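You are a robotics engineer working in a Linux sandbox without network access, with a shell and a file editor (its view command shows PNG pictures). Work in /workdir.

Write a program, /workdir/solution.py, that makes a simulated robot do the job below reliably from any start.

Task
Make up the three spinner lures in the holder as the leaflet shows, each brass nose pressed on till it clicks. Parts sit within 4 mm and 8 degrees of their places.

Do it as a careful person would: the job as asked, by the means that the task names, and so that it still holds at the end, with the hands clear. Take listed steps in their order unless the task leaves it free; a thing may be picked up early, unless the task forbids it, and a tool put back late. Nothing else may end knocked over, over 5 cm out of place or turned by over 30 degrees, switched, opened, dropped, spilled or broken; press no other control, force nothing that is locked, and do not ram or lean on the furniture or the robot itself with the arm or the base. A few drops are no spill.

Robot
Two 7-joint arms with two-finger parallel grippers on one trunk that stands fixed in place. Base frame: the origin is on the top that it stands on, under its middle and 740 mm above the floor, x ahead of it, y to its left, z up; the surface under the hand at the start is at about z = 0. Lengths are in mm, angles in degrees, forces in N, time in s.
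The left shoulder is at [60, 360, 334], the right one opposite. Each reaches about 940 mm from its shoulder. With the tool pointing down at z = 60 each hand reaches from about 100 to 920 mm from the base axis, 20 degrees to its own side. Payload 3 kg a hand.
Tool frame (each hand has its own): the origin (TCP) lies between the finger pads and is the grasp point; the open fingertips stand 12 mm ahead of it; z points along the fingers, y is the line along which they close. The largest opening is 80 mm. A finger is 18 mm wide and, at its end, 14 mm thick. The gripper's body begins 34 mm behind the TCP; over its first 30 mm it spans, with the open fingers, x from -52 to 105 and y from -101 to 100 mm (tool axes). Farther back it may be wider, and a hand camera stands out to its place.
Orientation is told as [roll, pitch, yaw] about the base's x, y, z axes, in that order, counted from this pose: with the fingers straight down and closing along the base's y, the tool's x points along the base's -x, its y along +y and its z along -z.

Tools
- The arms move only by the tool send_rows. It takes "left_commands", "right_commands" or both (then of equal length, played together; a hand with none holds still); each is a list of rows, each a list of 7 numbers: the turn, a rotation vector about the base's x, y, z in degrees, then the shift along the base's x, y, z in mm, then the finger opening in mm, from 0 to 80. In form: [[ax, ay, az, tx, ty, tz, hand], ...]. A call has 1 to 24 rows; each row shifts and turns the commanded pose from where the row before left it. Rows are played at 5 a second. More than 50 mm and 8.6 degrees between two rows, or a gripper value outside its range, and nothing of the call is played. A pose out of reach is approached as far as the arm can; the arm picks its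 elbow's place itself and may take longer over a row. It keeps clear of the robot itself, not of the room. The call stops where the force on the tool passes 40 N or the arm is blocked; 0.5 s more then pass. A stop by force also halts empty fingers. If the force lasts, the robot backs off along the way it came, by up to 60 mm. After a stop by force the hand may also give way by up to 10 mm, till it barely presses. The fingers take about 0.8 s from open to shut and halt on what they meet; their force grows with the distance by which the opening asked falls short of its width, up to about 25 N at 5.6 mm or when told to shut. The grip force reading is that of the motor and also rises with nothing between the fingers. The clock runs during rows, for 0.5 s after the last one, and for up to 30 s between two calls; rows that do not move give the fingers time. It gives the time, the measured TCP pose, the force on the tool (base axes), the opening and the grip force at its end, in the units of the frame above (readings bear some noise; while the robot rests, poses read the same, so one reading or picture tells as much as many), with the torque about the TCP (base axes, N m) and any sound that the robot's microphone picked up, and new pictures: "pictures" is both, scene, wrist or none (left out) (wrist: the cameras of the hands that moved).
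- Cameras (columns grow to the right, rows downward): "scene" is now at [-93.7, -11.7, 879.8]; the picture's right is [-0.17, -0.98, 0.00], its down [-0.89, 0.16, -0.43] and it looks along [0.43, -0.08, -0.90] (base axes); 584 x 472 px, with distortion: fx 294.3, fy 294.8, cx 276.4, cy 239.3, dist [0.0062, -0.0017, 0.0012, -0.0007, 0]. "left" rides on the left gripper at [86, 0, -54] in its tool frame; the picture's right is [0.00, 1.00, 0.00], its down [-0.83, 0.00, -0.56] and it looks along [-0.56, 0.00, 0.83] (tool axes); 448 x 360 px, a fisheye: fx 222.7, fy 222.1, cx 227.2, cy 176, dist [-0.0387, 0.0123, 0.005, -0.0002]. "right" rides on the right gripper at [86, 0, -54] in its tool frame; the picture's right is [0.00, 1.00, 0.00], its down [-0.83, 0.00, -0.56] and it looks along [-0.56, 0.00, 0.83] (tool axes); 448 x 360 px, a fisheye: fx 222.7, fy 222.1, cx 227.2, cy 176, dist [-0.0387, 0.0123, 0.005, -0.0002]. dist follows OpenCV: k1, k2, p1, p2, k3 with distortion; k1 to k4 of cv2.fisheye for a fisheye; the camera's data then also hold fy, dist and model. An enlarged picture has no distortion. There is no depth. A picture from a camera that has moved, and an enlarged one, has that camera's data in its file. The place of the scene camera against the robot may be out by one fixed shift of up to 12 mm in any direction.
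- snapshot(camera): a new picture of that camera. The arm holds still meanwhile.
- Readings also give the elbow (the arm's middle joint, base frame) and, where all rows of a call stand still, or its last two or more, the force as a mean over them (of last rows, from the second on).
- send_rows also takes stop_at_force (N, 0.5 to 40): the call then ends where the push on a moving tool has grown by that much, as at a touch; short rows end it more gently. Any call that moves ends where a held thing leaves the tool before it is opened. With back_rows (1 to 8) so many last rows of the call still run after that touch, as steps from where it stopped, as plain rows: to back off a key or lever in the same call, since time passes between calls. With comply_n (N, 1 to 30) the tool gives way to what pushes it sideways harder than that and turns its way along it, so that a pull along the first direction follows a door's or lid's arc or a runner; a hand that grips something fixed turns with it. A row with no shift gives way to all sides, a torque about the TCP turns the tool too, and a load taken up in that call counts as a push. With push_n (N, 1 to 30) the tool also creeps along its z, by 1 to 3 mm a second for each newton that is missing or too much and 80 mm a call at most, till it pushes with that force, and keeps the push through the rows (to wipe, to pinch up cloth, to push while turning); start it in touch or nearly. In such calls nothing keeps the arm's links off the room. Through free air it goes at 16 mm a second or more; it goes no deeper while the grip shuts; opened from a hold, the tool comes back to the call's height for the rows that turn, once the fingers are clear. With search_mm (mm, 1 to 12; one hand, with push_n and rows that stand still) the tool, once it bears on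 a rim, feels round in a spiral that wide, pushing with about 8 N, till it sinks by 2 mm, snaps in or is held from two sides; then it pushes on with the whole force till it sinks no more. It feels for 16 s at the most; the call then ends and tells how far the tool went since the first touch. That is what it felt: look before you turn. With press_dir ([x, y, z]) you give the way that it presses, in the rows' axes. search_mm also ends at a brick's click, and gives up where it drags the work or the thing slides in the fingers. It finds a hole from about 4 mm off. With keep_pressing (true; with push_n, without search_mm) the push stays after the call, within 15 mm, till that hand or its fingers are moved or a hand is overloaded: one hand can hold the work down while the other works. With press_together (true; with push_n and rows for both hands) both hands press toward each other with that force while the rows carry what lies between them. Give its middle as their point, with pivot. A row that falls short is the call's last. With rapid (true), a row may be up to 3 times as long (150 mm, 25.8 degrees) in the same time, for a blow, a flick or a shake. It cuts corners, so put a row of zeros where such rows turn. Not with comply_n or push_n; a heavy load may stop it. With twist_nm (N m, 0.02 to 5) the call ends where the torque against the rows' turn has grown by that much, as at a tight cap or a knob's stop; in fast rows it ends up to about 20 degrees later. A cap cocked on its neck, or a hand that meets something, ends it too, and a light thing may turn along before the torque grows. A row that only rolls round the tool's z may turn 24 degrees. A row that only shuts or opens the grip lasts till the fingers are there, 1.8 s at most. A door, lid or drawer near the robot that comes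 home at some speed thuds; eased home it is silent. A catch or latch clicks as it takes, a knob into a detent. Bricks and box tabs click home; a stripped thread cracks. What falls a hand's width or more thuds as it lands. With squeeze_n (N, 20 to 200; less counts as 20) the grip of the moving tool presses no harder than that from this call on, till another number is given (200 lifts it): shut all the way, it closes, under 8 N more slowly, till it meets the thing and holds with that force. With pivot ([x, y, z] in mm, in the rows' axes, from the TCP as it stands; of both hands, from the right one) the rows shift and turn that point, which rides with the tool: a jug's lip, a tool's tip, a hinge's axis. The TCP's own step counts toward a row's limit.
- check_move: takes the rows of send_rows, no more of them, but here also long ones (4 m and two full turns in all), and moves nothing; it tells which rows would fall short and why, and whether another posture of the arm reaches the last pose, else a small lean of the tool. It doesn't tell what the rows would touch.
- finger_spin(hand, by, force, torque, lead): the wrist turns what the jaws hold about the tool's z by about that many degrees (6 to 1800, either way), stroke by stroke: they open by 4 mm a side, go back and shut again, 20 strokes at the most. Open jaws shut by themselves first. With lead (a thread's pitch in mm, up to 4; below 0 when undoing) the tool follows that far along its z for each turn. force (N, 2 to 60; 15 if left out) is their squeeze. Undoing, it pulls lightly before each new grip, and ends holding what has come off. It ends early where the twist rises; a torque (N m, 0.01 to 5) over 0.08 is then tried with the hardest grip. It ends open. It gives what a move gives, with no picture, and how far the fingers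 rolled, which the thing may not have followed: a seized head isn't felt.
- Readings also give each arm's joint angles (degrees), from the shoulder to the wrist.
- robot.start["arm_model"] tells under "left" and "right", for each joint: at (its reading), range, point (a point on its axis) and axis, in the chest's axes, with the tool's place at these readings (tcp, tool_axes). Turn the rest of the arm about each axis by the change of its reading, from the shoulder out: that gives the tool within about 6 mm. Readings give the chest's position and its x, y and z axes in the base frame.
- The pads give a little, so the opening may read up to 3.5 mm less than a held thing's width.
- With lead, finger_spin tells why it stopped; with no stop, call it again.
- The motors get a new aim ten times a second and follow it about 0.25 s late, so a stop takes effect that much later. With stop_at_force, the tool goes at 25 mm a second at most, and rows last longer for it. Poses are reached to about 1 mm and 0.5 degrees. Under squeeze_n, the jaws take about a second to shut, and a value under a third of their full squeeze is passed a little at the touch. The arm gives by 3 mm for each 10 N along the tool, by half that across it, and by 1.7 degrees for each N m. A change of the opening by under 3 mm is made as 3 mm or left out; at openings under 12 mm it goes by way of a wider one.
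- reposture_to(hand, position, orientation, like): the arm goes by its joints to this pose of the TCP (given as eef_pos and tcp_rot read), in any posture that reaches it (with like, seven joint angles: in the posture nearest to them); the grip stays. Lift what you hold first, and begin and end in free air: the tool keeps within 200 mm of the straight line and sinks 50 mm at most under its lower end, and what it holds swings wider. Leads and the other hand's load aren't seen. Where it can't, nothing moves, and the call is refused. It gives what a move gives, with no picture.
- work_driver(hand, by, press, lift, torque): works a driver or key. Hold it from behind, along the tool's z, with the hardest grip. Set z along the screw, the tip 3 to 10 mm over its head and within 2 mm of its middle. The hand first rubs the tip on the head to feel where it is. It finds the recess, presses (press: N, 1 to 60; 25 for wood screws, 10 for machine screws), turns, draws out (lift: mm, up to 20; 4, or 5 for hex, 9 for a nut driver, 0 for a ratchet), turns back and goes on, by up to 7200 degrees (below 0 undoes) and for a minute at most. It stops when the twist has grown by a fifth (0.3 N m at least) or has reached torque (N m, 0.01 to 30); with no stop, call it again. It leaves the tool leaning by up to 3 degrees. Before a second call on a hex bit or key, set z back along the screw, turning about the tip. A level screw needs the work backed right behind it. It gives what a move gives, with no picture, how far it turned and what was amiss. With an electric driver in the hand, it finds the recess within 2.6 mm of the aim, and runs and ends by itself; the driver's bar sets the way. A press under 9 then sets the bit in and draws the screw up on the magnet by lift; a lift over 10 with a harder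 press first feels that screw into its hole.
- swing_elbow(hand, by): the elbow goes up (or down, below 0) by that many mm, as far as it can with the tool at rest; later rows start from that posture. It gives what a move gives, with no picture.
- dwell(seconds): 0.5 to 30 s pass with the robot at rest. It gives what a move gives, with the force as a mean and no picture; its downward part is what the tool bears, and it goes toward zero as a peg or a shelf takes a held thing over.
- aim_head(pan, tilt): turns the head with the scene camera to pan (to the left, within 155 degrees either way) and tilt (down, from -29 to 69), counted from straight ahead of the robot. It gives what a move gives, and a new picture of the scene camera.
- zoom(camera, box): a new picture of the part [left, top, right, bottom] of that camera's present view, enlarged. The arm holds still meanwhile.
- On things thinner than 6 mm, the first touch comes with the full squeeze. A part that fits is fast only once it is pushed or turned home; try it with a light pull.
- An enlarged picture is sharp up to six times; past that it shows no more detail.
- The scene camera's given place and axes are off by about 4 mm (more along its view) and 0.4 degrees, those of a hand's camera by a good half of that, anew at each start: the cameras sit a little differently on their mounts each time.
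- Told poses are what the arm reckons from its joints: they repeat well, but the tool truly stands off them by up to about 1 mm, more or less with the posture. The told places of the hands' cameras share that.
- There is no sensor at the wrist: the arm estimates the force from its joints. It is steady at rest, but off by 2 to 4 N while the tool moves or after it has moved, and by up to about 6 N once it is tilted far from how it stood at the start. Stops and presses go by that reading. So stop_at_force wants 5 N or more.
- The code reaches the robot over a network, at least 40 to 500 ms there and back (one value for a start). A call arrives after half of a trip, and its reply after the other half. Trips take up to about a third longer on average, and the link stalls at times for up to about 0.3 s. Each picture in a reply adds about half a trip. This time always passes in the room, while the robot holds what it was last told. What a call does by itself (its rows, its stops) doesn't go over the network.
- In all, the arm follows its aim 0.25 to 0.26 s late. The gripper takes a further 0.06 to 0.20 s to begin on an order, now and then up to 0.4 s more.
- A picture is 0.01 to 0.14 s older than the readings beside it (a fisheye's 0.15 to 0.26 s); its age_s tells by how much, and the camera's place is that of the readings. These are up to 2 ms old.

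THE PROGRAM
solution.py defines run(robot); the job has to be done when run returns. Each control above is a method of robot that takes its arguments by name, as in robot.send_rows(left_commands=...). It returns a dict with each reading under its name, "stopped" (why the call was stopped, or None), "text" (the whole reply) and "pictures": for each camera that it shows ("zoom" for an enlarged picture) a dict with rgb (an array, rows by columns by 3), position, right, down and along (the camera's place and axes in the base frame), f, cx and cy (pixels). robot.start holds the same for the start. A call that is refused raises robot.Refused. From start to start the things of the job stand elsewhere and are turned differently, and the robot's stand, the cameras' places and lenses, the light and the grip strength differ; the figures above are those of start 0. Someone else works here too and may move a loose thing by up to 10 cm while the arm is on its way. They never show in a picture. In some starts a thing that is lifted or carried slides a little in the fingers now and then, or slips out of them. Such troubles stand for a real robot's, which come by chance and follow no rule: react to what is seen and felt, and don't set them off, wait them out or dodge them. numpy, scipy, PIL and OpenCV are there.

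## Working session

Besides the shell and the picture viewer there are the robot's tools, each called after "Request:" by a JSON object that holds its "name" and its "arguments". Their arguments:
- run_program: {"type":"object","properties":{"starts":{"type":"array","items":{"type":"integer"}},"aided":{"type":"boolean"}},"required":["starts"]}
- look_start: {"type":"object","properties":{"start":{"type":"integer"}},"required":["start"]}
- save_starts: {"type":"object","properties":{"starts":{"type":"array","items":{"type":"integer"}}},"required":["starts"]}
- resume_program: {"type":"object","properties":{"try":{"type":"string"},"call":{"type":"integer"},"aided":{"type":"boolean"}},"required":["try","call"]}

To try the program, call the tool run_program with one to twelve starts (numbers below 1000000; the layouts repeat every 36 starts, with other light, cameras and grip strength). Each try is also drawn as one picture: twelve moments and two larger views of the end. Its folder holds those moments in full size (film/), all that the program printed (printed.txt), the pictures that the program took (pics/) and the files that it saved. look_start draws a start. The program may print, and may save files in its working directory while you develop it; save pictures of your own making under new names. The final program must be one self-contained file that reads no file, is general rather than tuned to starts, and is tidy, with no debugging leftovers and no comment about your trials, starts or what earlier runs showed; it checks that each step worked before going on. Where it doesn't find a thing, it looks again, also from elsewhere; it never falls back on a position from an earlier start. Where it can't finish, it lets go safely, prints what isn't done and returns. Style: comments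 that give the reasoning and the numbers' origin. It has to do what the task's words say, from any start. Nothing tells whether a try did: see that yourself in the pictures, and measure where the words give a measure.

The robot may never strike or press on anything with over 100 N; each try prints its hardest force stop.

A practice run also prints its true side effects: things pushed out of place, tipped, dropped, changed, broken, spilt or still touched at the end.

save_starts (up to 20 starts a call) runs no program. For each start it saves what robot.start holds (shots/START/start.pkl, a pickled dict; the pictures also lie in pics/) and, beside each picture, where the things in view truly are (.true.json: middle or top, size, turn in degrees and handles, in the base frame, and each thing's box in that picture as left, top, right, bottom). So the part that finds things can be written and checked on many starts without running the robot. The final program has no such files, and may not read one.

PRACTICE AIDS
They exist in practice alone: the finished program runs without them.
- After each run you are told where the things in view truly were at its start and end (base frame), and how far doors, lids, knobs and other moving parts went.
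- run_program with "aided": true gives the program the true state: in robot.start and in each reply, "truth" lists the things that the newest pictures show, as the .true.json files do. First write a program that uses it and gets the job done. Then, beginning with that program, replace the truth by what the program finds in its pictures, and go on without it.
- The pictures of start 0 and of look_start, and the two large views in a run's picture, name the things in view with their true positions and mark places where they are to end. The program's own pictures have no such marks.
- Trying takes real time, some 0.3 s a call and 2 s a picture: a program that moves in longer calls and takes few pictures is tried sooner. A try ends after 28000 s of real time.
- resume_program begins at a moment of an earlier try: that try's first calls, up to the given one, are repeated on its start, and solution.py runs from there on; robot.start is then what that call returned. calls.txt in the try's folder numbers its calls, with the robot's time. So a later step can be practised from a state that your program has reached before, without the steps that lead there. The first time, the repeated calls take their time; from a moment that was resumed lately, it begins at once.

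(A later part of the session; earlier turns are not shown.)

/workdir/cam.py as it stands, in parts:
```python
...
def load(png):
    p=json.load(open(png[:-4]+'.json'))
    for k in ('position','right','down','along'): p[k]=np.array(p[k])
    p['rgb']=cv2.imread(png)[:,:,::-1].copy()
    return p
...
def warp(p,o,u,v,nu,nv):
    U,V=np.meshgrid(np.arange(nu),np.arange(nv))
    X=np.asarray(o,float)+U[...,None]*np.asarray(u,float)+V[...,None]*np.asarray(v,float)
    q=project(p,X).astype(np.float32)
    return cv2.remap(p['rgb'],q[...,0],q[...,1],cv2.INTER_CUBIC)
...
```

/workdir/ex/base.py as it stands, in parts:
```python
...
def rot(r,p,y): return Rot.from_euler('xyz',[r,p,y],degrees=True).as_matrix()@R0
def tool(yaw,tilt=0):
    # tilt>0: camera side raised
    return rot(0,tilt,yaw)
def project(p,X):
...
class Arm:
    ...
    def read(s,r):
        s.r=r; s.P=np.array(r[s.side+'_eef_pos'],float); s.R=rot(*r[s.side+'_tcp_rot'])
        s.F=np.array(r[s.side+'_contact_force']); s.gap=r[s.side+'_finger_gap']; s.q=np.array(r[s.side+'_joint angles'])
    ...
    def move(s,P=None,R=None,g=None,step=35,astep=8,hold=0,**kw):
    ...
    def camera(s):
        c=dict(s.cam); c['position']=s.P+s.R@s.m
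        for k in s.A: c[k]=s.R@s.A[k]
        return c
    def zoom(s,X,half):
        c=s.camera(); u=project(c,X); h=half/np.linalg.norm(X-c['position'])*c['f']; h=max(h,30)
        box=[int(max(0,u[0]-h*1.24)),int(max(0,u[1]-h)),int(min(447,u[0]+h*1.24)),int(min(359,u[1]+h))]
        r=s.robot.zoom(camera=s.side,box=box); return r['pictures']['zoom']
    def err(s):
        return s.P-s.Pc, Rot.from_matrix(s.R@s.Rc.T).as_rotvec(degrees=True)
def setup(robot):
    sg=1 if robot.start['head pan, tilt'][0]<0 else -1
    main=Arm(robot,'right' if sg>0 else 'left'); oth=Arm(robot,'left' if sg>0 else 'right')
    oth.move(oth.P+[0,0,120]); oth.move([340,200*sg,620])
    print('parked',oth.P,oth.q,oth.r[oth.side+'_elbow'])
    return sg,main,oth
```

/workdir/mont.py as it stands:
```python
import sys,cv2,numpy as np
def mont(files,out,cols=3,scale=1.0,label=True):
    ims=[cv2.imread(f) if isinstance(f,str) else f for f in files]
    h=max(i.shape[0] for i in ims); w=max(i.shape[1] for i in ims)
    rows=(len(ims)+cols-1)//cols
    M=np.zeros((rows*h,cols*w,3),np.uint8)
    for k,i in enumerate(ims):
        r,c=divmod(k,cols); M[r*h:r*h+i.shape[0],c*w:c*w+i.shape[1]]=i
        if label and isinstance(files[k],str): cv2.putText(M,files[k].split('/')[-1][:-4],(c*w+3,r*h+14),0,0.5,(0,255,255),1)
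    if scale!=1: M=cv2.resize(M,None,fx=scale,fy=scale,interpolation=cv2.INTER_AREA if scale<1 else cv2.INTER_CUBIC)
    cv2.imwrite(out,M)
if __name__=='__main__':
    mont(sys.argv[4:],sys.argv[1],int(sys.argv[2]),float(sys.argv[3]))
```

Request:
{"name": "run_program", "arguments": {"starts": [0], "aided": true}}

```text
start 0: the program ran to its end; ended at 37 s after 29 calls; force stops 0; side effects: none; picture: runs/005_start0/film.png
truly, at the start (base frame, mm): yellow lure body middle [454.0, -154.0, 49.0], turned -44.0 degrees; big red bead middle [602.0, -190.0, 7.0], turned 43.0 degrees; gold propeller middle [315.0, 41.0, 5.0], turned 32.0 degrees; small black bead middle [359.0, -1.0, 6.0], turned 41.0 degrees; green lure body middle [380.0, -81.0, 49.0], turned -44.0 degrees; big orange bead middle [103.0, -70.0, 7.0], turned 78.0 degrees; silver propeller middle [441.0, -252.0, 5.0], turned -116.0 degrees; small white bead middle [477.0, -222.0, 6.0], turned 151.0 degrees; blue lure body middle [417.0, -118.0, 49.0], turned -44.0 degrees; big pink bead middle [202.0, -143.0, 7.0], turned -101.0 degrees; gold propeller middle [361.0, -307.0, 5.0], turned 105.0 degrees; brass nose middle [569.0, -155.0, 7.0], turned 32.0 degrees; brass nose middle [147.0, -130.0, 7.0], turned -33.0 degrees; brass nose middle [695.0, -427.0, 7.0], turned 179.0 degrees; leaflet middle [640.0, -13.0, 133.0], turned -45.0 degrees; bead board middle [548.0, -350.0, 9.0], turned -45.0 degrees
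truly, at the end (base frame, mm): yellow lure body middle [454.0, -154.0, 49.0], turned -44.0 degrees; big red bead middle [602.0, -190.0, 7.0], turned 43.0 degrees; gold propeller middle [315.0, 41.0, 5.0], turned 32.0 degrees; small black bead middle [359.0, -1.0, 6.0], turned 41.0 degrees; green lure body middle [380.0, -81.0, 49.0], turned -44.0 degrees; big orange bead middle [103.0, -70.0, 7.0], turned 78.0 degrees; silver propeller middle [441.0, -252.0, 5.0], turned -116.0 degrees; small white bead middle [477.0, -222.0, 6.0], turned 151.0 degrees; blue lure body middle [417.0, -118.0, 49.0], turned -44.0 degrees; big pink bead middle [202.0, -143.0, 7.0], turned -101.0 degrees; gold propeller middle [361.0, -307.0, 5.0], turned 105.0 degrees; small yellow bead middle [47.0, -69.0, 6.0], turned 79.0 degrees; brass nose middle [569.0, -155.0, 7.0], turned 32.0 degrees; brass nose middle [147.0, -130.0, 7.0], turned -33.0 degrees; brass nose middle [695.0, -427.0, 7.0], turned 179.0 degrees; bead board middle [216.0, -18.0, 9.0], turned -45.0 degrees
own': array([-0.83,  0.  , -0.56]), 'along': array([-0.56,  0.  ,  0.83])}
(array([0.6, 0.4, 0.4]), array([-0.21,  0.21,  0.1 ])) [ 13.6 -29.6  -3.7 160.9  -2.6  48.9 -33. ]
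prop (array([0.09, 0.59, 0.5 ]), array([-0. , -0. ,  0.3])) [ 17.4  -5.    0.1 160.    0.   24.9 -27.7] [ 0.3  0.2 -0.2]
1046.0 (448, 448, 3) [ 360.7 -306.2  190.4] [ 360.67 -307.12  190.75]
prop (array([0.3, 0.4, 0.4]), array([ 0.21, -0.21,  0.3 ])) [ 13.1 -17.   -4.  173.2  -2.4  23.5 -33.7] [ 0.3  0.8 -0.8]
1287.8 (448, 448, 3) [ 299.8 -367.3  190.5] [ 299.87 -368.33  190.19]
sprop (array([0.59, 0.89, 0.1 ]), array([-0.07,  0.07,  0.3 ])) [ 19.1   7.9   1.8 142.6  -0.5  29.6 -23.9] [-0.4  0.8 -1. ]
1040.2 (448, 448, 3) [ 440.7 -251.3  190.2] [ 441.24 -251.75  190.5 ]
sprop (array([0.3, 0.5, 0.5]), array([ 0.21, -0.21,  0.3 ])) [ 16.1  -2.6  -0.3 157.2   0.3  25.1 -29.7] [ 0.4  0.  -0.7]
1287.8 (448, 448, 3) [ 380.1 -312.4  190.7] [ 379.87 -313.23  190.29]
bead (array([ 0.19, -0.81,  0.3 ]), array([ 0.07, -0.07,  0.3 ])) [ 19.6  13.3   2.8 134.2  -1.1  32.4 -22. ] [0.6 0.5 0.1]
1047.4 (448, 448, 3) [ 476.4 -222.5  191.4] [ 476.7  -223.59  191.4 ]
bead (array([0.4, 0.9, 0.4]), array([ 0.07, -0.07,  0.2 ])) [ 16.7   3.2   1.6 149.1  -0.1  27.6 -26.8] [ 0.9  1.  -0.6]
1270.4 (448, 448, 3) [ 416.3 -281.8  191.8] [ 416.   -282.58  191.5 ]
nose (array([ 0.79, -0.51,  0.9 ]), array([ 0.07, -0.07,  0.3 ])) [ 21.5  28.2   3.7 109.7  -2.5  42.1 -18.7] [-0.2  0.7 -0.2]
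1047.4 (448, 448, 3) [ 569.2 -155.6  193.1] [ 569.3  -156.29  193.  ]
nose (array([0.6, 0.1, 0.7]), array([ 0.07, -0.07,  0.3 ])) [ 18.4  17.3   3.5 127.6  -1.7  35.  -22.1] [ 0.4  0.5 -0.3]
1270.4 (448, 448, 3) [ 508.  -215.7  192.9] [ 508.3  -216.49  192.8 ]
pink (array([0.59, 0.09, 0.4 ]), array([ 0.07, -0.35,  0.2 ])) [ 36.3 -11.3  19.9 166.3   8.7  24.3   2.7] [ 1.   0.7 -1.1]
1040.2 (448, 448, 3) [ 202.1 -142.6  192.2] [ 201.72 -143.58  192.19]
pink (array([1.7, 0.4, 0.2]), array([-0. , -0. , -0.1])) [  0.6 -82.1  85.  173.7  84.1  82.7 -37.9] [-0.1  0.7 -0.1]
1285.6 (448, 448, 3) [ 141.5 -202.8  192.8] [ 142.04 -203.69  192.45]
black (array([-142.11, -133.01,    0.9 ]), array([ 0.  ,  0.14, -0.1 ])) [-23.9 -80.   88.1 155.9  84.2  81.7 -44.4] [ 0.3 -0.2 -1.3]
1272.5 (448, 448, 3) [ 216.1 -133.4  192.4] [ 216.18 -134.29  192.3 ]
black (array([-142.6, -133.6,    1.2]), array([ 0.21, -0.07, -0.2 ])) [ -4.1 -81.6  85.4 171.2  84.3  82.3 -40.1] [0.3 0.6 0. ]
1195.7 (448, 448, 3) [ 154.7 -194.9  192.7] [ 154.57 -195.79  192.15]
```

```bash
cd /workdir; head -5 runs/005_start0/printed.txt; cat runs/005_start0/calls.txt | tail -12; python3 mont.py v/m.png 4 1 runs/005_start0/pics/*_zoom.png;  python3 mont.py v/m2.png 2 1 runs/005_start0/pics/0[0-9][1-9]_scene.png runs/005_start0/pics/0[1-9]*_right.png
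```

```text
parked [338.8 200.  619.9] [ 24.7 -35.    2.9 108.7   1.8 106.   27.6] [-45.1, 404.0, 640.0]
mount [ 86.8    0.25 -55.25] {'right': array([ 0.,  1., -0.]), 'down': array([-0.83,  0.  , -0.56]), 'along': array([-0.56,  0.  ,  0.83])}
(array([0.6, 0.4, 0.4]), array([-0.21,  0.21,  0.1 ])) [ 13.6 -29.6  -3.7 160.9  -2.6  48.9 -33. ]
prop (array([0.09, 0.59, 0.5 ]), array([-0. , -0. ,  0.3])) [ 17.4  -5.    0.1 160.    0.   24.9 -27.7] [ 0.3  0.2 -0.2]
1046.0 (448, 448, 3) [ 360.7 -306.2  190.4] [ 360.67 -307.12  190.75]
18 22.2 s zoom
19 24.4 s send_rows
20 24.6 s zoom
21 27.2 s send_rows
22 27.4 s zoom
23 30.4 s send_rows
24 30.6 s zoom
25 33.0 s send_rows
26 33.2 s zoom
27 34.7 s send_rows
28 35.1 s zoom
29 36.4 s send_rows
```

View /workdir/v/m.png

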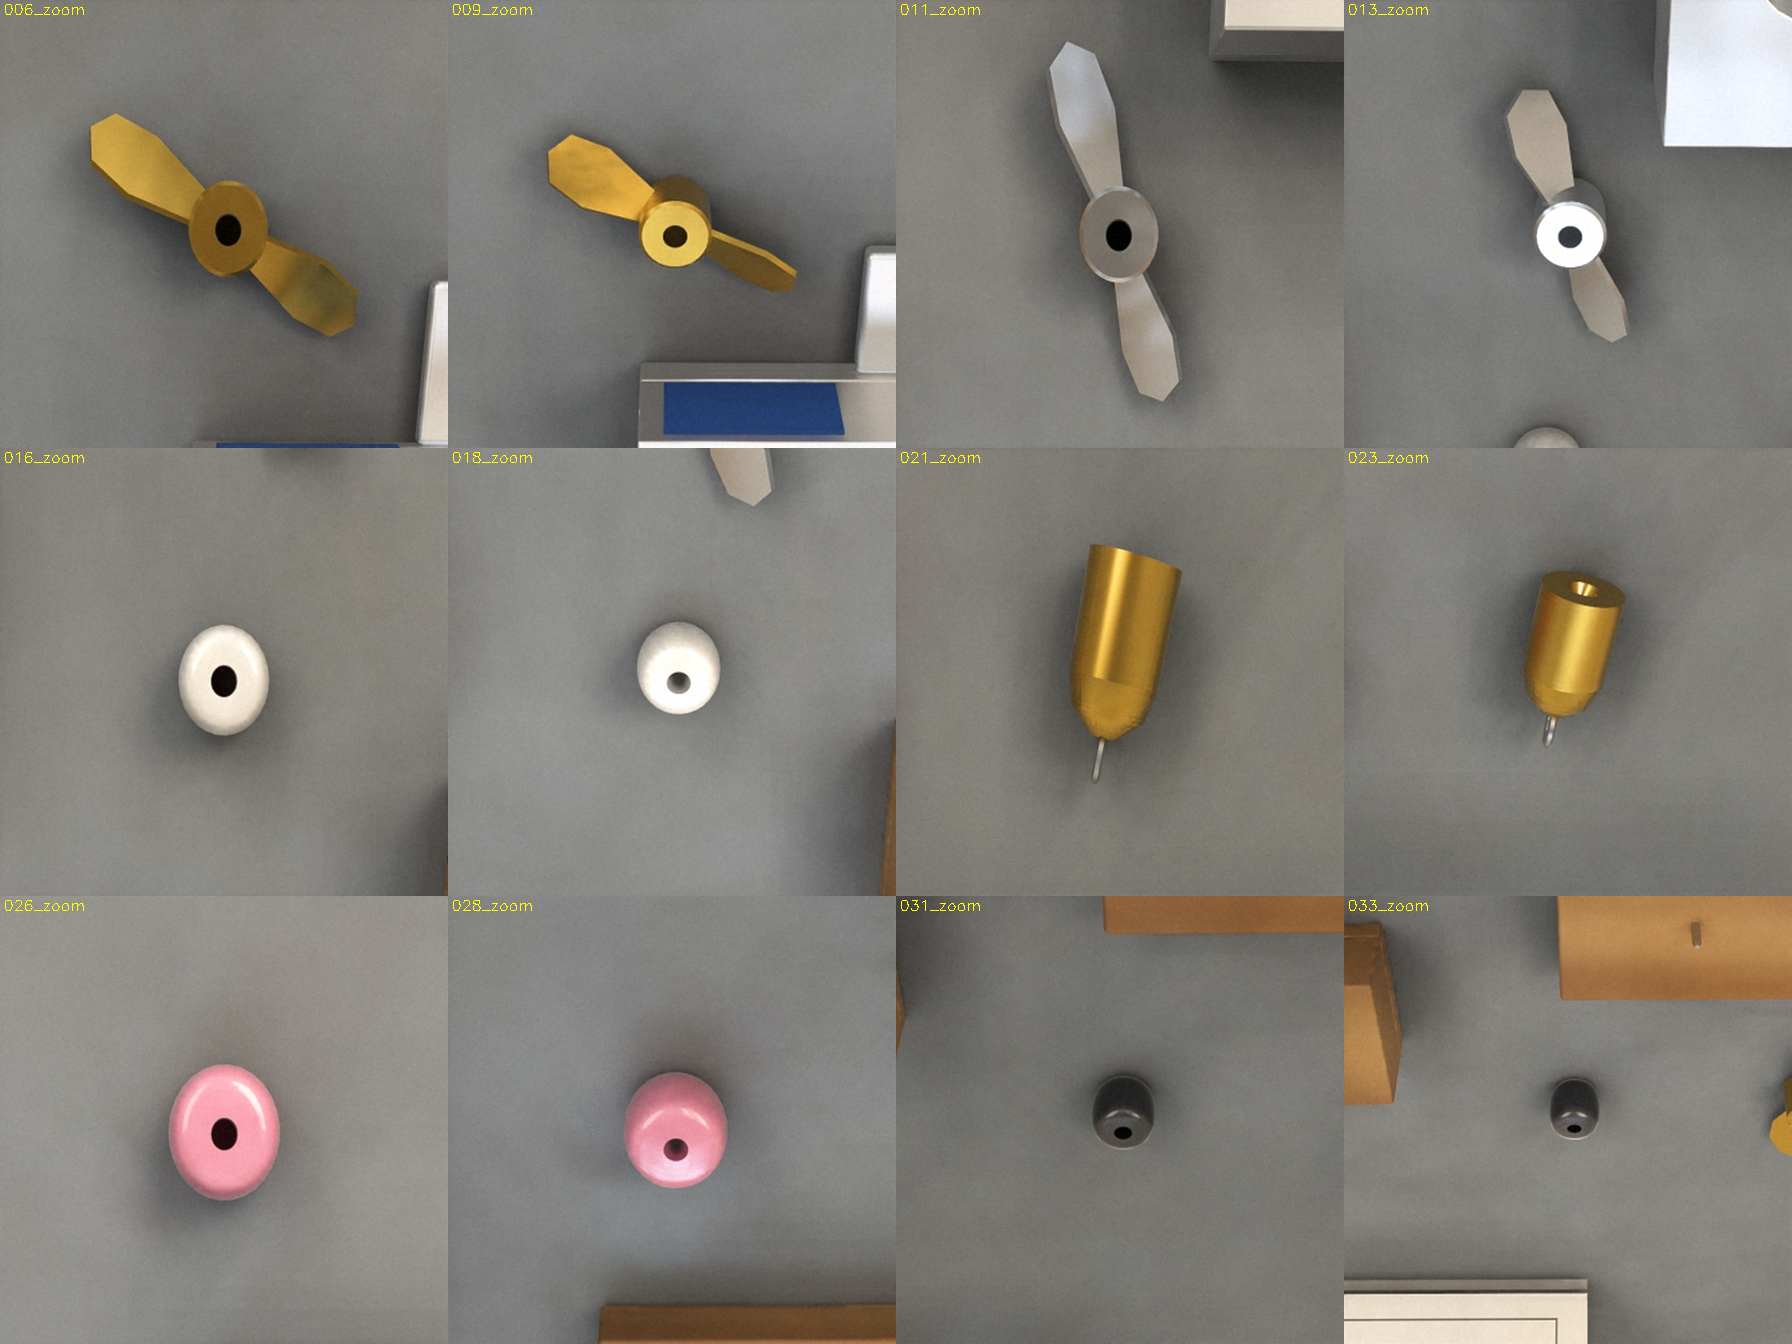

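View /workdir/v/m2.png

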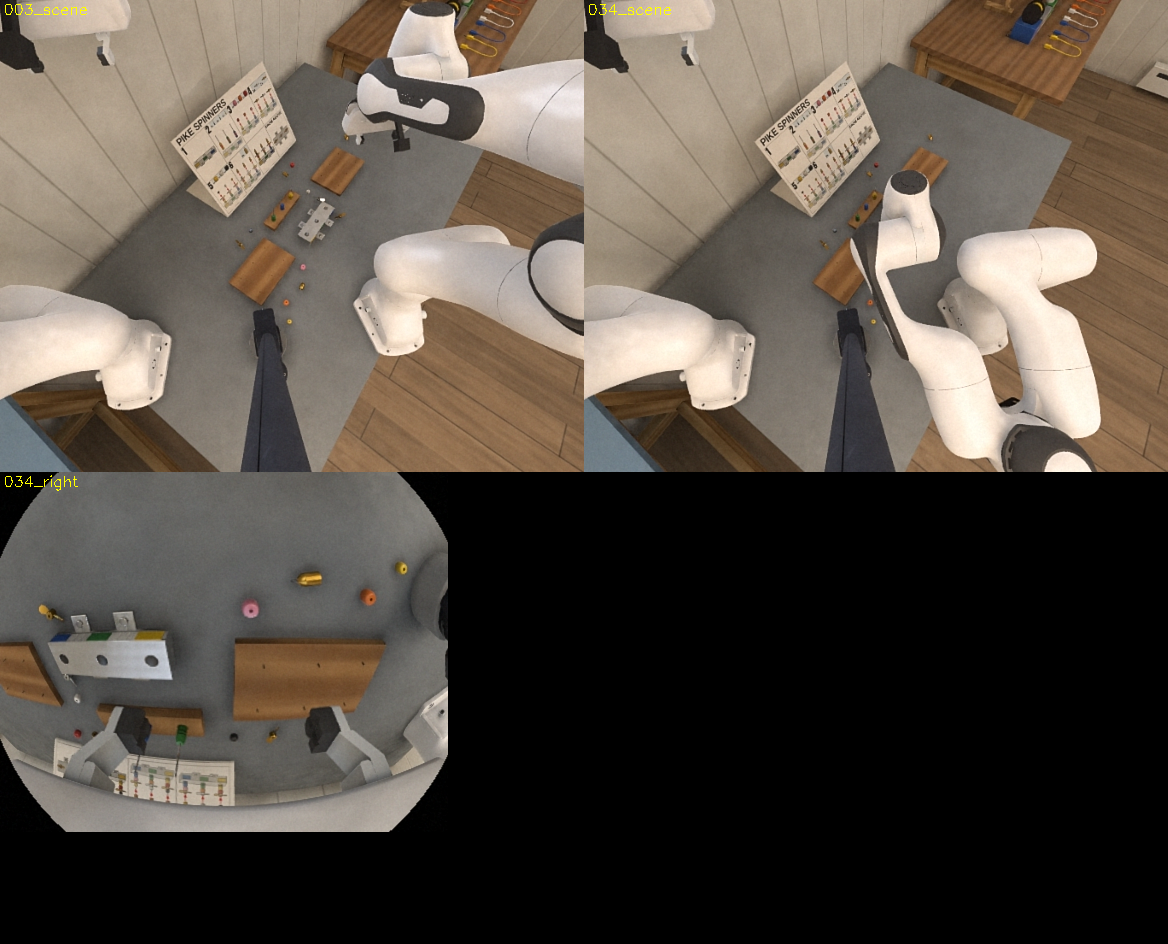

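```bash
cd /workdir; cat > ex/e2.py <<'E'
def zs(robot,cam,X,half):
    u=project(cam,X); h=half/np.linalg.norm(X-cam['position'])*cam['f']
    box=[int(max(0,u[0]-h*1.24)),int(max(0,u[1]-h)),int(min(583,u[0]+h*1.24)),int(min(471,u[1]+h))]
    return robot.zoom(camera='scene',box=box)['pictures']['zoom']
def run(robot):
    sg,A,B=setup(robot)
    log=[]
    cam=robot.aim_head(pan=-25,tilt=30)['pictures']['scene']
    P=np.array([480,-300,600.])
    v=P-cam['position']; az=np.degrees(np.arctan2(v[1],v[0])); el=np.degrees(np.arctan2(-v[2],np.hypot(*v[:2])))
    for R in (rot(-el,0,az-90),rot(0,el,az)):
        A.move(P,R); print(A.err(),A.q)
        z=zs(robot,cam,P-A.R[:,2]*120,220); log.append((A.P,A.R,z))
        z=zs(robot,cam,P-A.R[:,2]*30,110); log.append((A.P,A.R,z))
    A.move(g=14,hold=5); z=zs(robot,cam,P-A.R[:,2]*30,80); log.append((A.P,A.R,z))
    pickle.dump(log,open('hand.pkl','wb'))
    A.move([400,-300,300],tool(45),g=80)
    cam=robot.aim_head(pan=-10,tilt=64)['pictures']['scene']
    # mast from the side
    A.move([330,-200,250],tool(45)); A.move([250,-100,150],rot(0,0,100),pictures='wrist')
    A.zoom(np.array([0,0,40.]),110)
    A.move([330,-200,250],tool(45))
    # holder and bodies
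    for P in ([440,-190,130],[380,-200,130]):
        A.move(P,pictures='wrist')
        for X in ([380,-240,25],[417,-118,55]):
            A.zoom(np.array(X,float),80 if X[2]<30 else 50)
    A.move([417,-118,200],tool(45,25)); A.zoom(np.array([417,-118,55.]),55)
E
cat ex/base.py ex/e2.py > solution.py
```

```text
(no output)
```

Request:
{"name": "run_program", "arguments": {"starts": [0], "aided": true}}

```text
start 0: the program ran to its end; ended at 36 s after 25 calls; force stops 0; side effects: none; picture: runs/006_start0/film.png
truly, at the start (base frame, mm): yellow lure body middle [454.0, -154.0, 49.0], turned -44.0 degrees; big red bead middle [602.0, -190.0, 7.0], turned 43.0 degrees; gold propeller middle [315.0, 41.0, 5.0], turned 32.0 degrees; small black bead middle [359.0, -1.0, 6.0], turned 41.0 degrees; green lure body middle [380.0, -81.0, 49.0], turned -44.0 degrees; big orange bead middle [103.0, -70.0, 7.0], turned 78.0 degrees; silver propeller middle [441.0, -252.0, 5.0], turned -116.0 degrees; small white bead middle [477.0, -222.0, 6.0], turned 151.0 degrees; blue lure body middle [417.0, -118.0, 49.0], turned -44.0 degrees; big pink bead middle [202.0, -143.0, 7.0], turned -101.0 degrees; gold propeller middle [361.0, -307.0, 5.0], turned 105.0 degrees; brass nose middle [569.0, -155.0, 7.0], turned 32.0 degrees; brass nose middle [147.0, -130.0, 7.0], turned -33.0 degrees; brass nose middle [695.0, -427.0, 7.0], turned 179.0 degrees; leaflet middle [640.0, -13.0, 133.0], turned -45.0 degrees; bead board middle [548.0, -350.0, 9.0], turned -45.0 degrees
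truly, at the end (base frame, mm): yellow lure body middle [454.0, -154.0, 49.0], turned -44.0 degrees; big red bead middle [602.0, -190.0, 7.0], turned 43.0 degrees; gold propeller middle [315.0, 41.0, 5.0], turned 32.0 degrees; small black bead middle [359.0, -1.0, 6.0], turned 41.0 degrees; green lure body middle [380.0, -81.0, 49.0], turned -44.0 degrees; big orange bead middle [103.0, -70.0, 7.0], turned 78.0 degrees; silver propeller middle [441.0, -252.0, 5.0], turned -116.0 degrees; small white bead middle [477.0, -222.0, 6.0], turned 151.0 degrees; blue lure body middle [417.0, -118.0, 49.0], turned -44.0 degrees; big pink bead middle [202.0, -143.0, 7.0], turned -101.0 degrees; gold propeller middle [361.0, -307.0, 5.0], turned 105.0 degrees; small yellow bead middle [47.0, -69.0, 6.0], turned 79.0 degrees; brass nose middle [569.0, -155.0, 7.0], turned 32.0 degrees; brass nose middle [147.0, -130.0, 7.0], turned -33.0 degrees; brass nose middle [695.0, -427.0, 7.0], turned 179.0 degrees; lure body rack middle [417.0, -118.0, 9.0], turned -44.0 degrees
parked [339.3 200.3 620.2] [ 24.7 -34.9   2.9 108.6   1.8 106.   27.6] [-45.1, 403.0, 640.0]
(array([-0.6, -0.9, -0.5]), array([-0.2 ,  0.05, -0.06])) [-109.   -38.3   69.    73.8   39.7  144.3   89.9]
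(array([-0.3, -1.1, -0.9]), array([-0.17,  0.25,  0.38])) [-91.8 -13.1  79.7  77.3  23.4 132.3  20.9]
```

```bash
cd /workdir; ls runs/006_start0 runs/006_start0/pics | head -70; python3 -c "
from cam import *
from mont import mont
log=pickle.load(open('runs/006_start0/hand.pkl','rb'))
ims=[]
for k,(P,R,z) in enumerate(log):
    ax=R[:,0] if k<2 else R[:,1]
    s=0.6 if k in (0,2) else 0.3 if k<4 else 0.2
    N=760
    z0=-400 if k in (0,2) else -160 if k<4 else -110
    im=warp(z,P-ax*s*N/2+R[:,2]*z0,ax*s,R[:,2]*s,N,N)[:,:,::-1].copy()
    st=50 if k in(0,2) else 20 if k<4 else 10
    for a in range(-400,400,st):
        x=int(a/s+N/2); y=int((a-z0)/s)
        cv2.line(im,(x,0),(x,N),(0,200,0) if a else (0,0,255),1); cv2.line(im,(0,y),(N,y),(0,200,0) if a else (0,0,255),1)
        cv2.putText(im,str(a),(x+1,12),0,.4,(255,0,0),1); cv2.putText(im,str(a),(1,y-2),0,.4,(255,0,0),1)
    ims.append(im)
mont(ims[:4],'v/m.png',2); cv2.imwrite('v/m3.png',ims[4])
"; python3 mont.py v/m2.png 4 1 $(ls runs/006_start0/pics/*_right.png runs/006_start0/pics/*_zoom.png | sort | tail -9)
```

```text
runs/006_start0:
calls.txt
film
film.png
hand.pkl
pics
printed.txt
solution.py

runs/006_start0/pics:
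000_left.json
000_left.png
000_right.json
000_right.png
000_scene.json
000_scene.png
003_scene.json
003_scene.png
006_zoom.json
006_zoom.png
007_zoom.json
007_zoom.png
009_zoom.json
009_zoom.png
010_zoom.json
010_zoom.png
013_zoom.json
013_zoom.png
015_scene.json
015_scene.png
017_right.json
017_right.png
018_zoom.json
018_zoom.png
021_right.json
021_right.png
022_zoom.json
022_zoom.png
023_zoom.json
023_zoom.png
024_right.json
024_right.png
025_zoom.json
025_zoom.png
026_zoom.json
026_zoom.png
029_zoom.json
029_zoom.png
```

View /workdir/v/m.png

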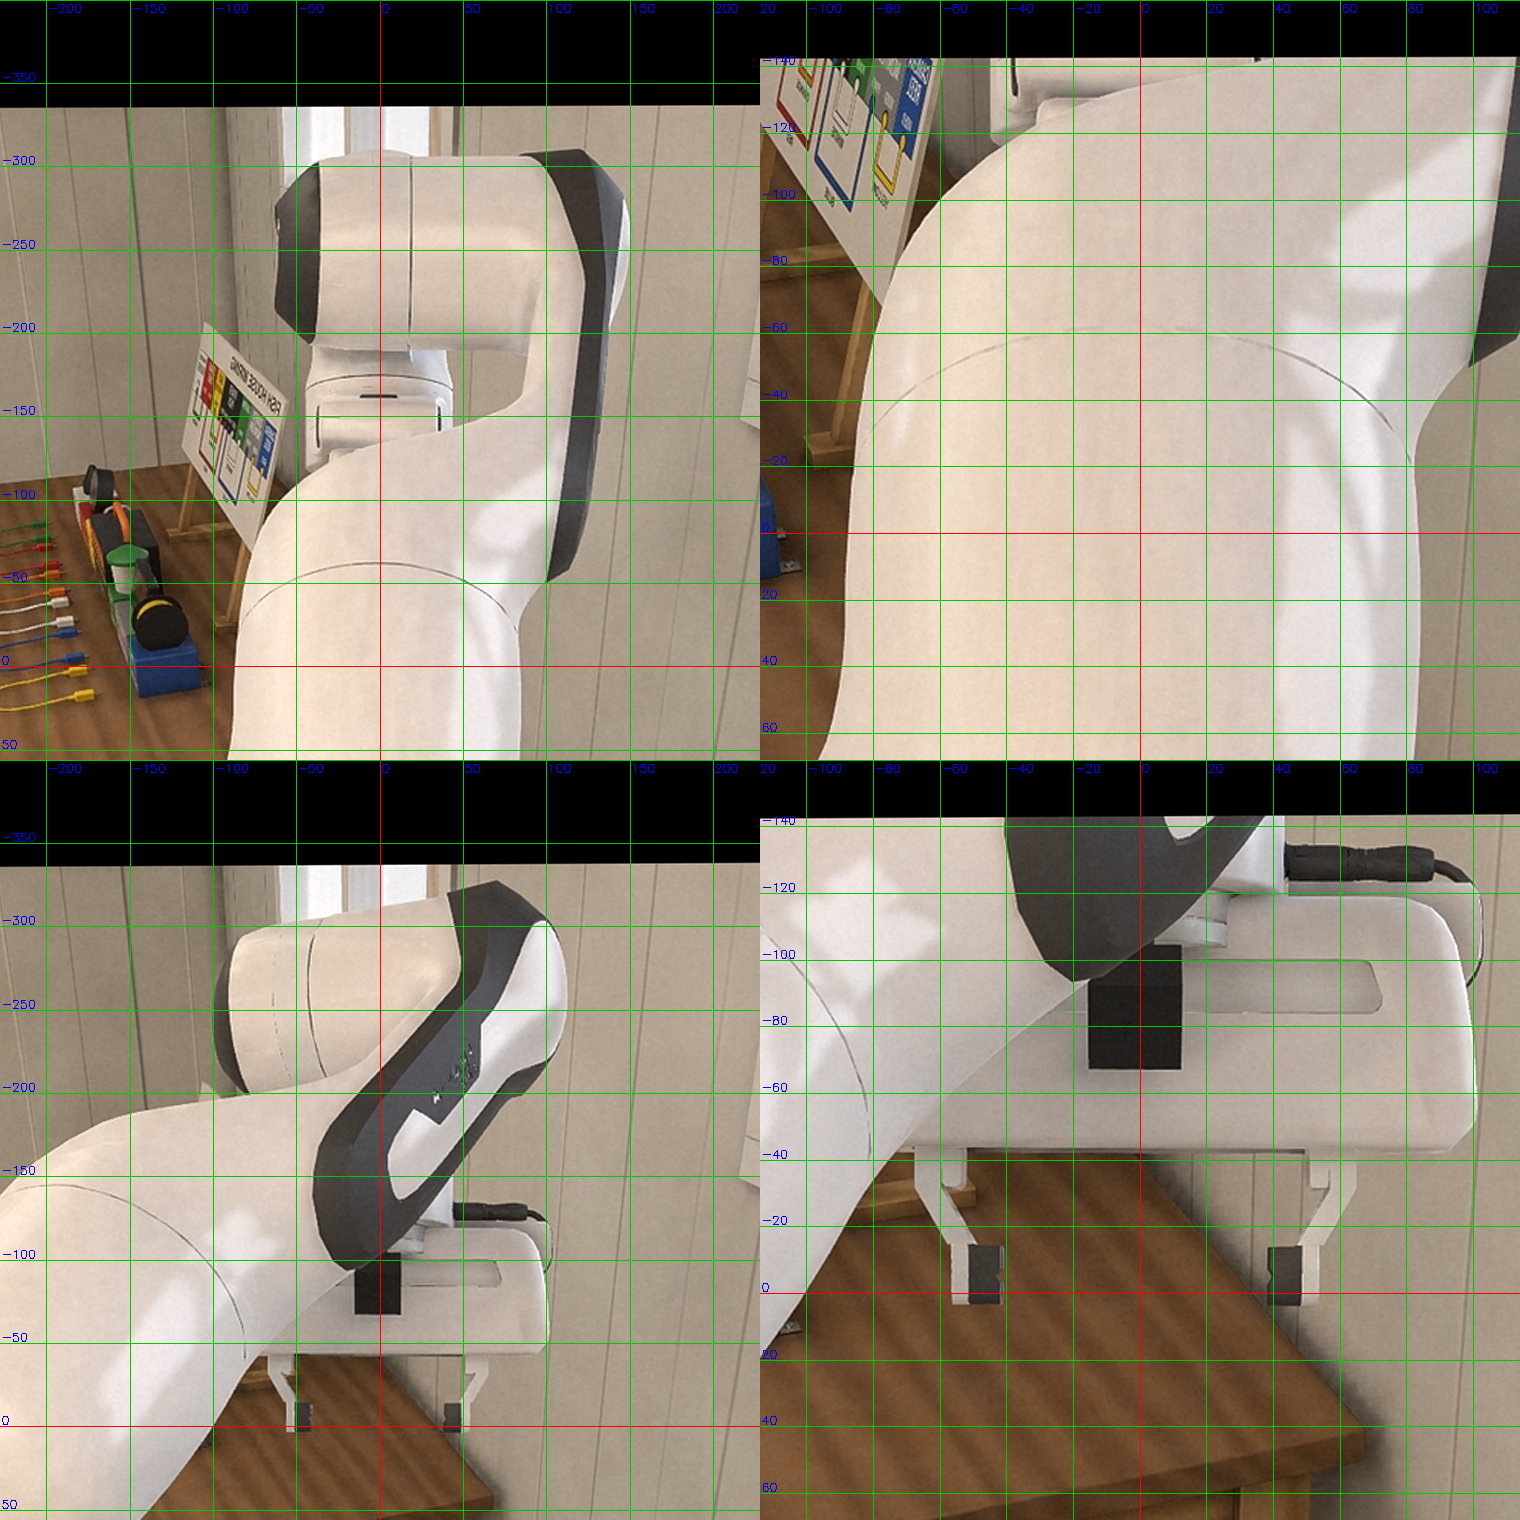

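View /workdir/v/m2.png

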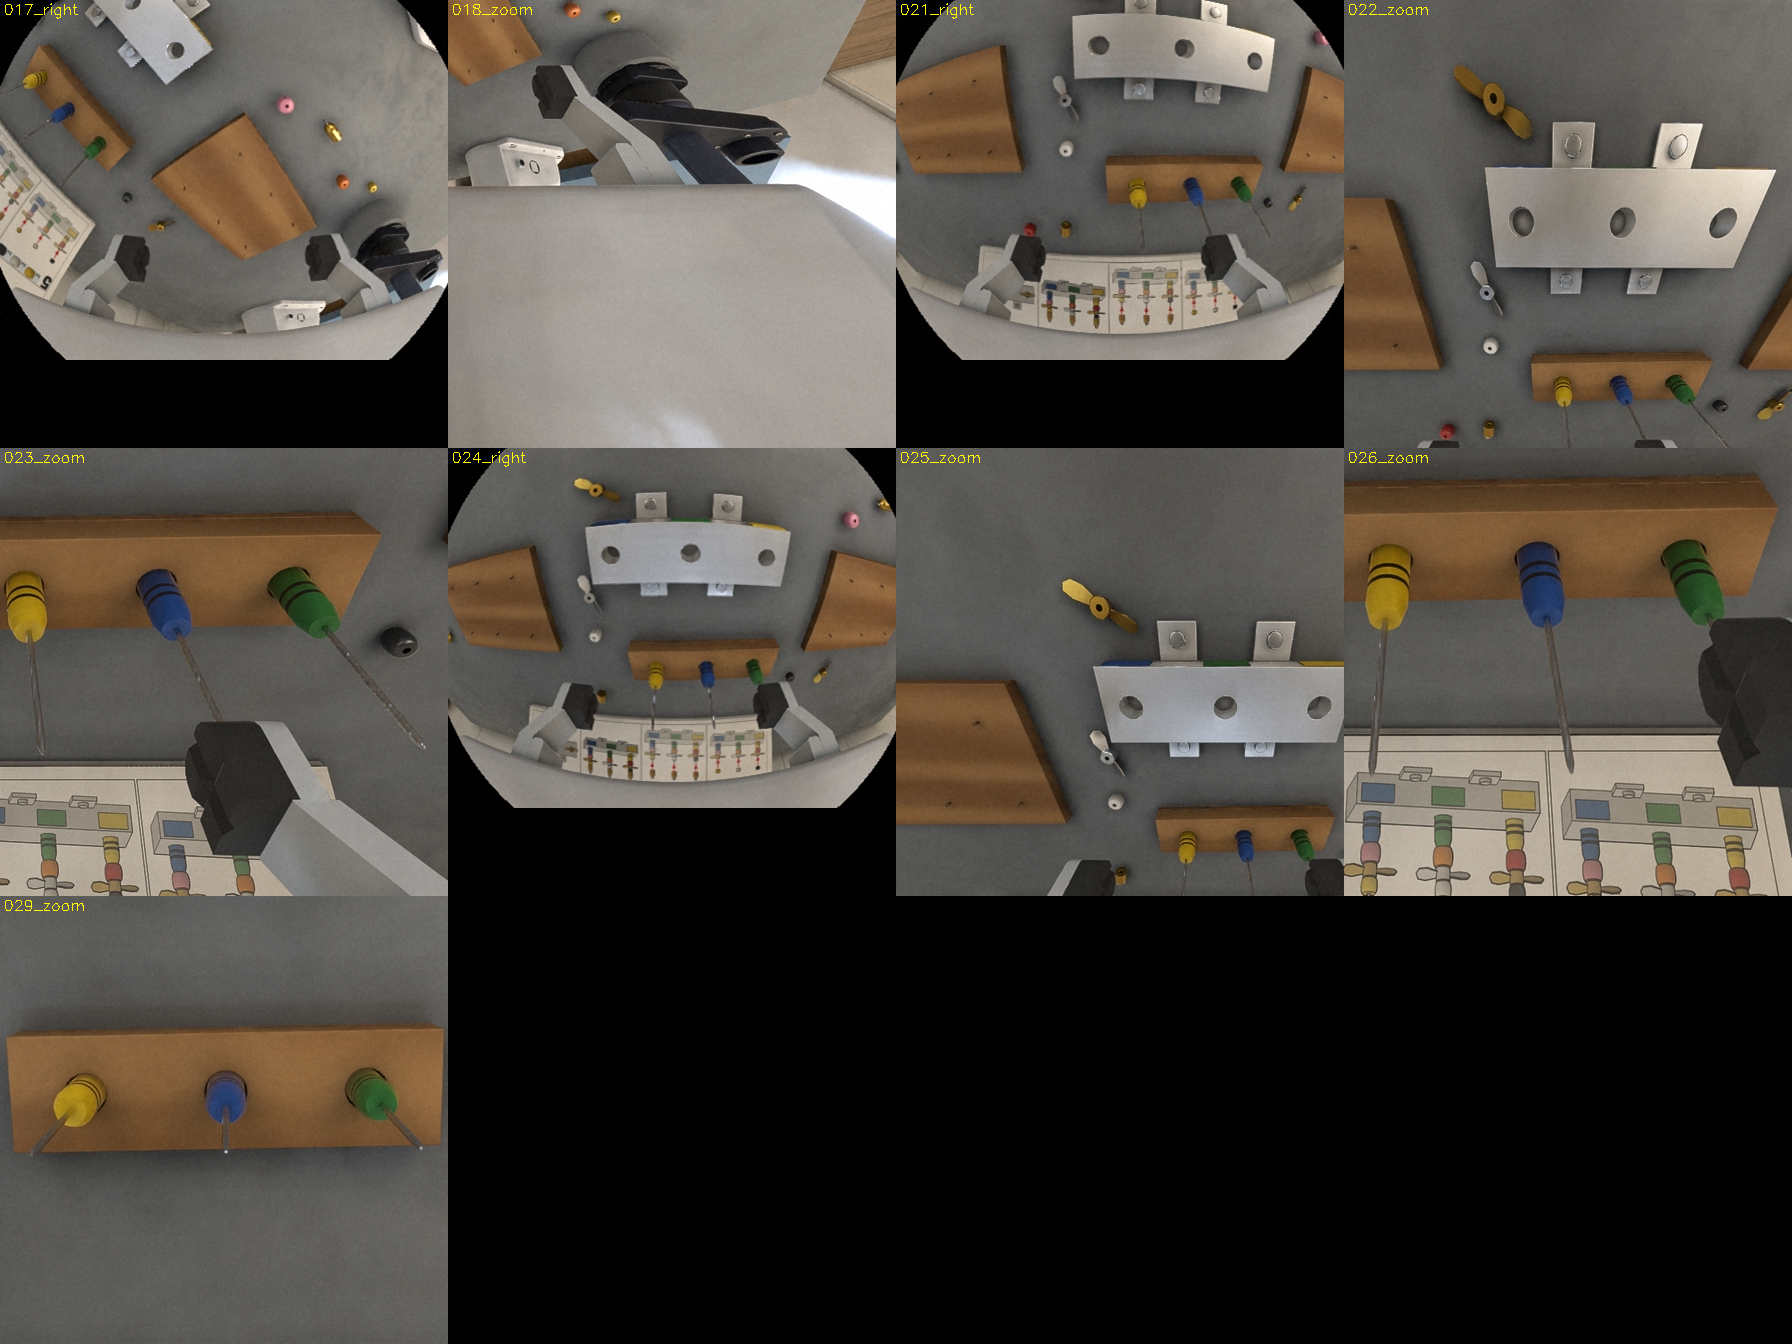

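```bash
cd /workdir; cat > ex/e3.py <<'E'
def run(robot):
    sg,A,B=setup(robot)
    rng=np.random.default_rng(0)
    log=[]
    X=np.array([477,-222,11.])
    A.move([450,-260,250],tool(45))
    for k in range(40):
        yaw=45 if k<22 else rng.uniform(-45,135); tilt=0 if k<32 else rng.uniform(-10,35)
        R=tool(yaw,tilt)
        if k<22: off=np.array([rng.uniform(-10,90),rng.uniform(-50,50),rng.uniform(110,150)])
        else: off=np.array([rng.uniform(0,60),rng.uniform(-30,30),rng.uniform(130,160)])
        P=X-R@off*np.array([1,1,1]) if False else X-R@np.array([off[0],off[1],off[2]])
        if 14<k<22: P=A.Pc+rng.uniform(-1,1,3)
        A.move(P,R,hold=2); a=(A.P.copy(),A.R.copy(),A.Pc.copy(),A.Rc.copy(),A.q.copy())
        c=A.camera(); u=project(c,X); h=30
        box=[int(u[0]-h),int(u[1]-h),int(u[0]+h),int(u[1]+h)]
        try: r=robot.zoom(camera=A.side,box=box)
        except robot.Refused as e: print(e); continue
        if k==0: print(r.keys())
        z=r['pictures']['zoom']
        if k<4 or 14<k<18:
            print('cmd',A.Pc,'read',A.P,z['position'],z['age_s'])
            for i in range(2):
                A.read(robot.dwell(seconds=0.5)); print('   ',A.P,A.r[A.side+'_tcp_rot'],A.q,robot.zoom(camera=A.side,box=box)['pictures']['zoom']['position'] if i else '')
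        log.append((a,z))
    pickle.dump(log,open('log.pkl','wb'))
    A.move([400,-250,250],tool(45)); A.move([300,-100,150],tool(90))
    r=robot.check_move(right_commands=[[0,0,0,-15,5,-5,80]]*20); print(r)
E
cat ex/base.py ex/e3.py > solution.py
```

```text
(no output)
```

Request:
{"name": "run_program", "arguments": {"starts": [0], "aided": true}}

```text
start 0: the program ran to its end; ended at 126 s after 107 calls; force stops 0; side effects: none; picture: runs/007_start0/film.png
truly, at the start (base frame, mm): yellow lure body middle [454.0, -154.0, 49.0], turned -44.0 degrees; big red bead middle [602.0, -190.0, 7.0], turned 43.0 degrees; gold propeller middle [315.0, 41.0, 5.0], turned 32.0 degrees; small black bead middle [359.0, -1.0, 6.0], turned 41.0 degrees; green lure body middle [380.0, -81.0, 49.0], turned -44.0 degrees; big orange bead middle [103.0, -70.0, 7.0], turned 78.0 degrees; silver propeller middle [441.0, -252.0, 5.0], turned -116.0 degrees; small white bead middle [477.0, -222.0, 6.0], turned 151.0 degrees; blue lure body middle [417.0, -118.0, 49.0], turned -44.0 degrees; big pink bead middle [202.0, -143.0, 7.0], turned -101.0 degrees; gold propeller middle [361.0, -307.0, 5.0], turned 105.0 degrees; brass nose middle [569.0, -155.0, 7.0], turned 32.0 degrees; brass nose middle [147.0, -130.0, 7.0], turned -33.0 degrees; brass nose middle [695.0, -427.0, 7.0], turned 179.0 degrees; leaflet middle [640.0, -13.0, 133.0], turned -45.0 degrees; bead board middle [548.0, -350.0, 9.0], turned -45.0 degrees
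truly, at the end (base frame, mm): yellow lure body middle [454.0, -154.0, 49.0], turned -44.0 degrees; big red bead middle [602.0, -190.0, 7.0], turned 43.0 degrees; gold propeller middle [315.0, 41.0, 5.0], turned 32.0 degrees; small black bead middle [359.0, -1.0, 6.0], turned 41.0 degrees; green lure body middle [380.0, -81.0, 49.0], turned -44.0 degrees; big orange bead middle [103.0, -70.0, 7.0], turned 78.0 degrees; silver propeller middle [441.0, -252.0, 5.0], turned -116.0 degrees; small white bead middle [477.0, -222.0, 6.0], turned 151.0 degrees; blue lure body middle [417.0, -118.0, 49.0], turned -44.0 degrees; big pink bead middle [202.0, -143.0, 7.0], turned -101.0 degrees; gold propeller middle [361.0, -307.0, 5.0], turned 105.0 degrees; small yellow bead middle [47.0, -69.0, 6.0], turned 79.0 degrees; brass nose middle [569.0, -155.0, 7.0], turned 32.0 degrees; brass nose middle [147.0, -130.0, 7.0], turned -33.0 degrees; brass nose middle [695.0, -427.0, 7.0], turned 179.0 degrees; lure body rack middle [417.0, -118.0, 9.0], turned -44.0 degrees
lear posture reaches the last pose from here)", 'right hand would fall short': "row 14, 15, 16, 17, 18, 19, 20 (row 14: the arm would meet the robot's body; short by 12.0 mm and 0.0 degrees; no clear posture reaches the last pose from here)", 'truth': [{'name': 'yellow lure body', 'centre': [454.0, -154.0, 49.0], 'size': [14.0, 14.0, 90.0], 'yaw': -44.0, 'tilt': 0, 'foot_top_z': [4.0, 94.0]}, {'name': 'big red bead', 'centre': [602.0, -190.0, 7.0], 'size': [16.0, 16.0, 14.0], 'yaw': 43.0, 'tilt': 0, 'foot_top_z': [0.0, 14.0]}, {'name': 'gold propeller', 'centre': [315.0, 41.0, 5.0], 'size': [44.0, 11.0, 10.0], 'yaw': 32.0, 'tilt': 0, 'foot_top_z': [0.0, 10.0]}, {'name': 'small black bead', 'centre': [359.0, -1.0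, 6.0], 'size': [13.0, 13.0, 11.0], 'yaw': 41.0, 'tilt': 0, 'foot_top_z': [0.0, 11.0]}, {'name': 'green lure body', 'centre': [380.0, -81.0, 49.0], 'size': [14.0, 14.0, 90.0], 'yaw': -44.0, 'tilt': 0, 'foot_top_z': [4.0, 94.0]}, {'name': 'big orange bead', 'centre': [103.0, -70.0, 7.0], 'size': [16.0, 16.0, 14.0], 'yaw': 78.0, 'tilt': 0, 'foot_top_z': [0.0, 14.0]}, {'name': 'silver propeller', 'centre': [441.0, -252.0, 5.0], 'size': [44.0, 11.0, 10.0], 'yaw': -116.0, 'tilt': 0, 'foot_top_z': [0.0, 10.0]}, {'name': 'small white bead', 'centre': [477.0, -222.0, 6.0], 'size': [13.0, 13.0, 11.0], 'yaw': 151.0, 'tilt': 0, 'foot_top_z': [0.0, 11.0]}, {'name': 'blue lure body', 'centre': [417.0, -118.0, 49.0], 'size': [14.0, 14.0, 90.0], 'yaw': -44.0, 'tilt': 0, 'foot_top_z': [4.0, 94.0]}, {'name': 'big pink bead', 'centre': [202.0, -143.0, 7.0], 'size': [16.0, 16.0, 14.0], 'yaw': -101.0, 'tilt': 0, 'foot_top_z': [0.0, 14.0]}, {'name': 'gold propeller', 'centre': [361.0, -307.0, 5.0], 'size': [44.0, 11.0, 10.0], 'yaw': 105.0, 'tilt': 0, 'foot_top_z': [0.0, 10.0]}, {'name': 'brass nose', 'centre': [569.0, -155.0, 7.0], 'size': [14.0, 14.0, 27.0], 'yaw': 32.0, 'tilt': 90, 'foot_top_z': [0.0, 14.0]}, {'name': 'brass nose', 'centre': [147.0, -130.0, 7.0], 'size': [14.0, 14.0, 27.0], 'yaw': -33.0, 'tilt': 90, 'foot_top_z': [0.0, 14.0]}, {'name': 'brass nose', 'centre': [695.0, -427.0, 7.0], 'size': [14.0, 14.0, 27.0], 'yaw': 179.0, 'tilt': 90, 'foot_top_z': [0.0, 14.0]}, {'name': 'lure body rack', 'centre': [417.0, -118.0, 9.0], 'size': [160.0, 44.0, 18.0], 'yaw': -44.0, 'tilt': 0, 'foot_top_z': [0.0, 18.0]}, {'name': 'bead board', 'centre': [216.0, -18.0, 9.0], 'size': [184.0, 124.0, 18.0], 'yaw': -45.0, 'tilt': 0, 'foot_top_z': [0.0, 18.0]}], 'pictures': {}}
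```

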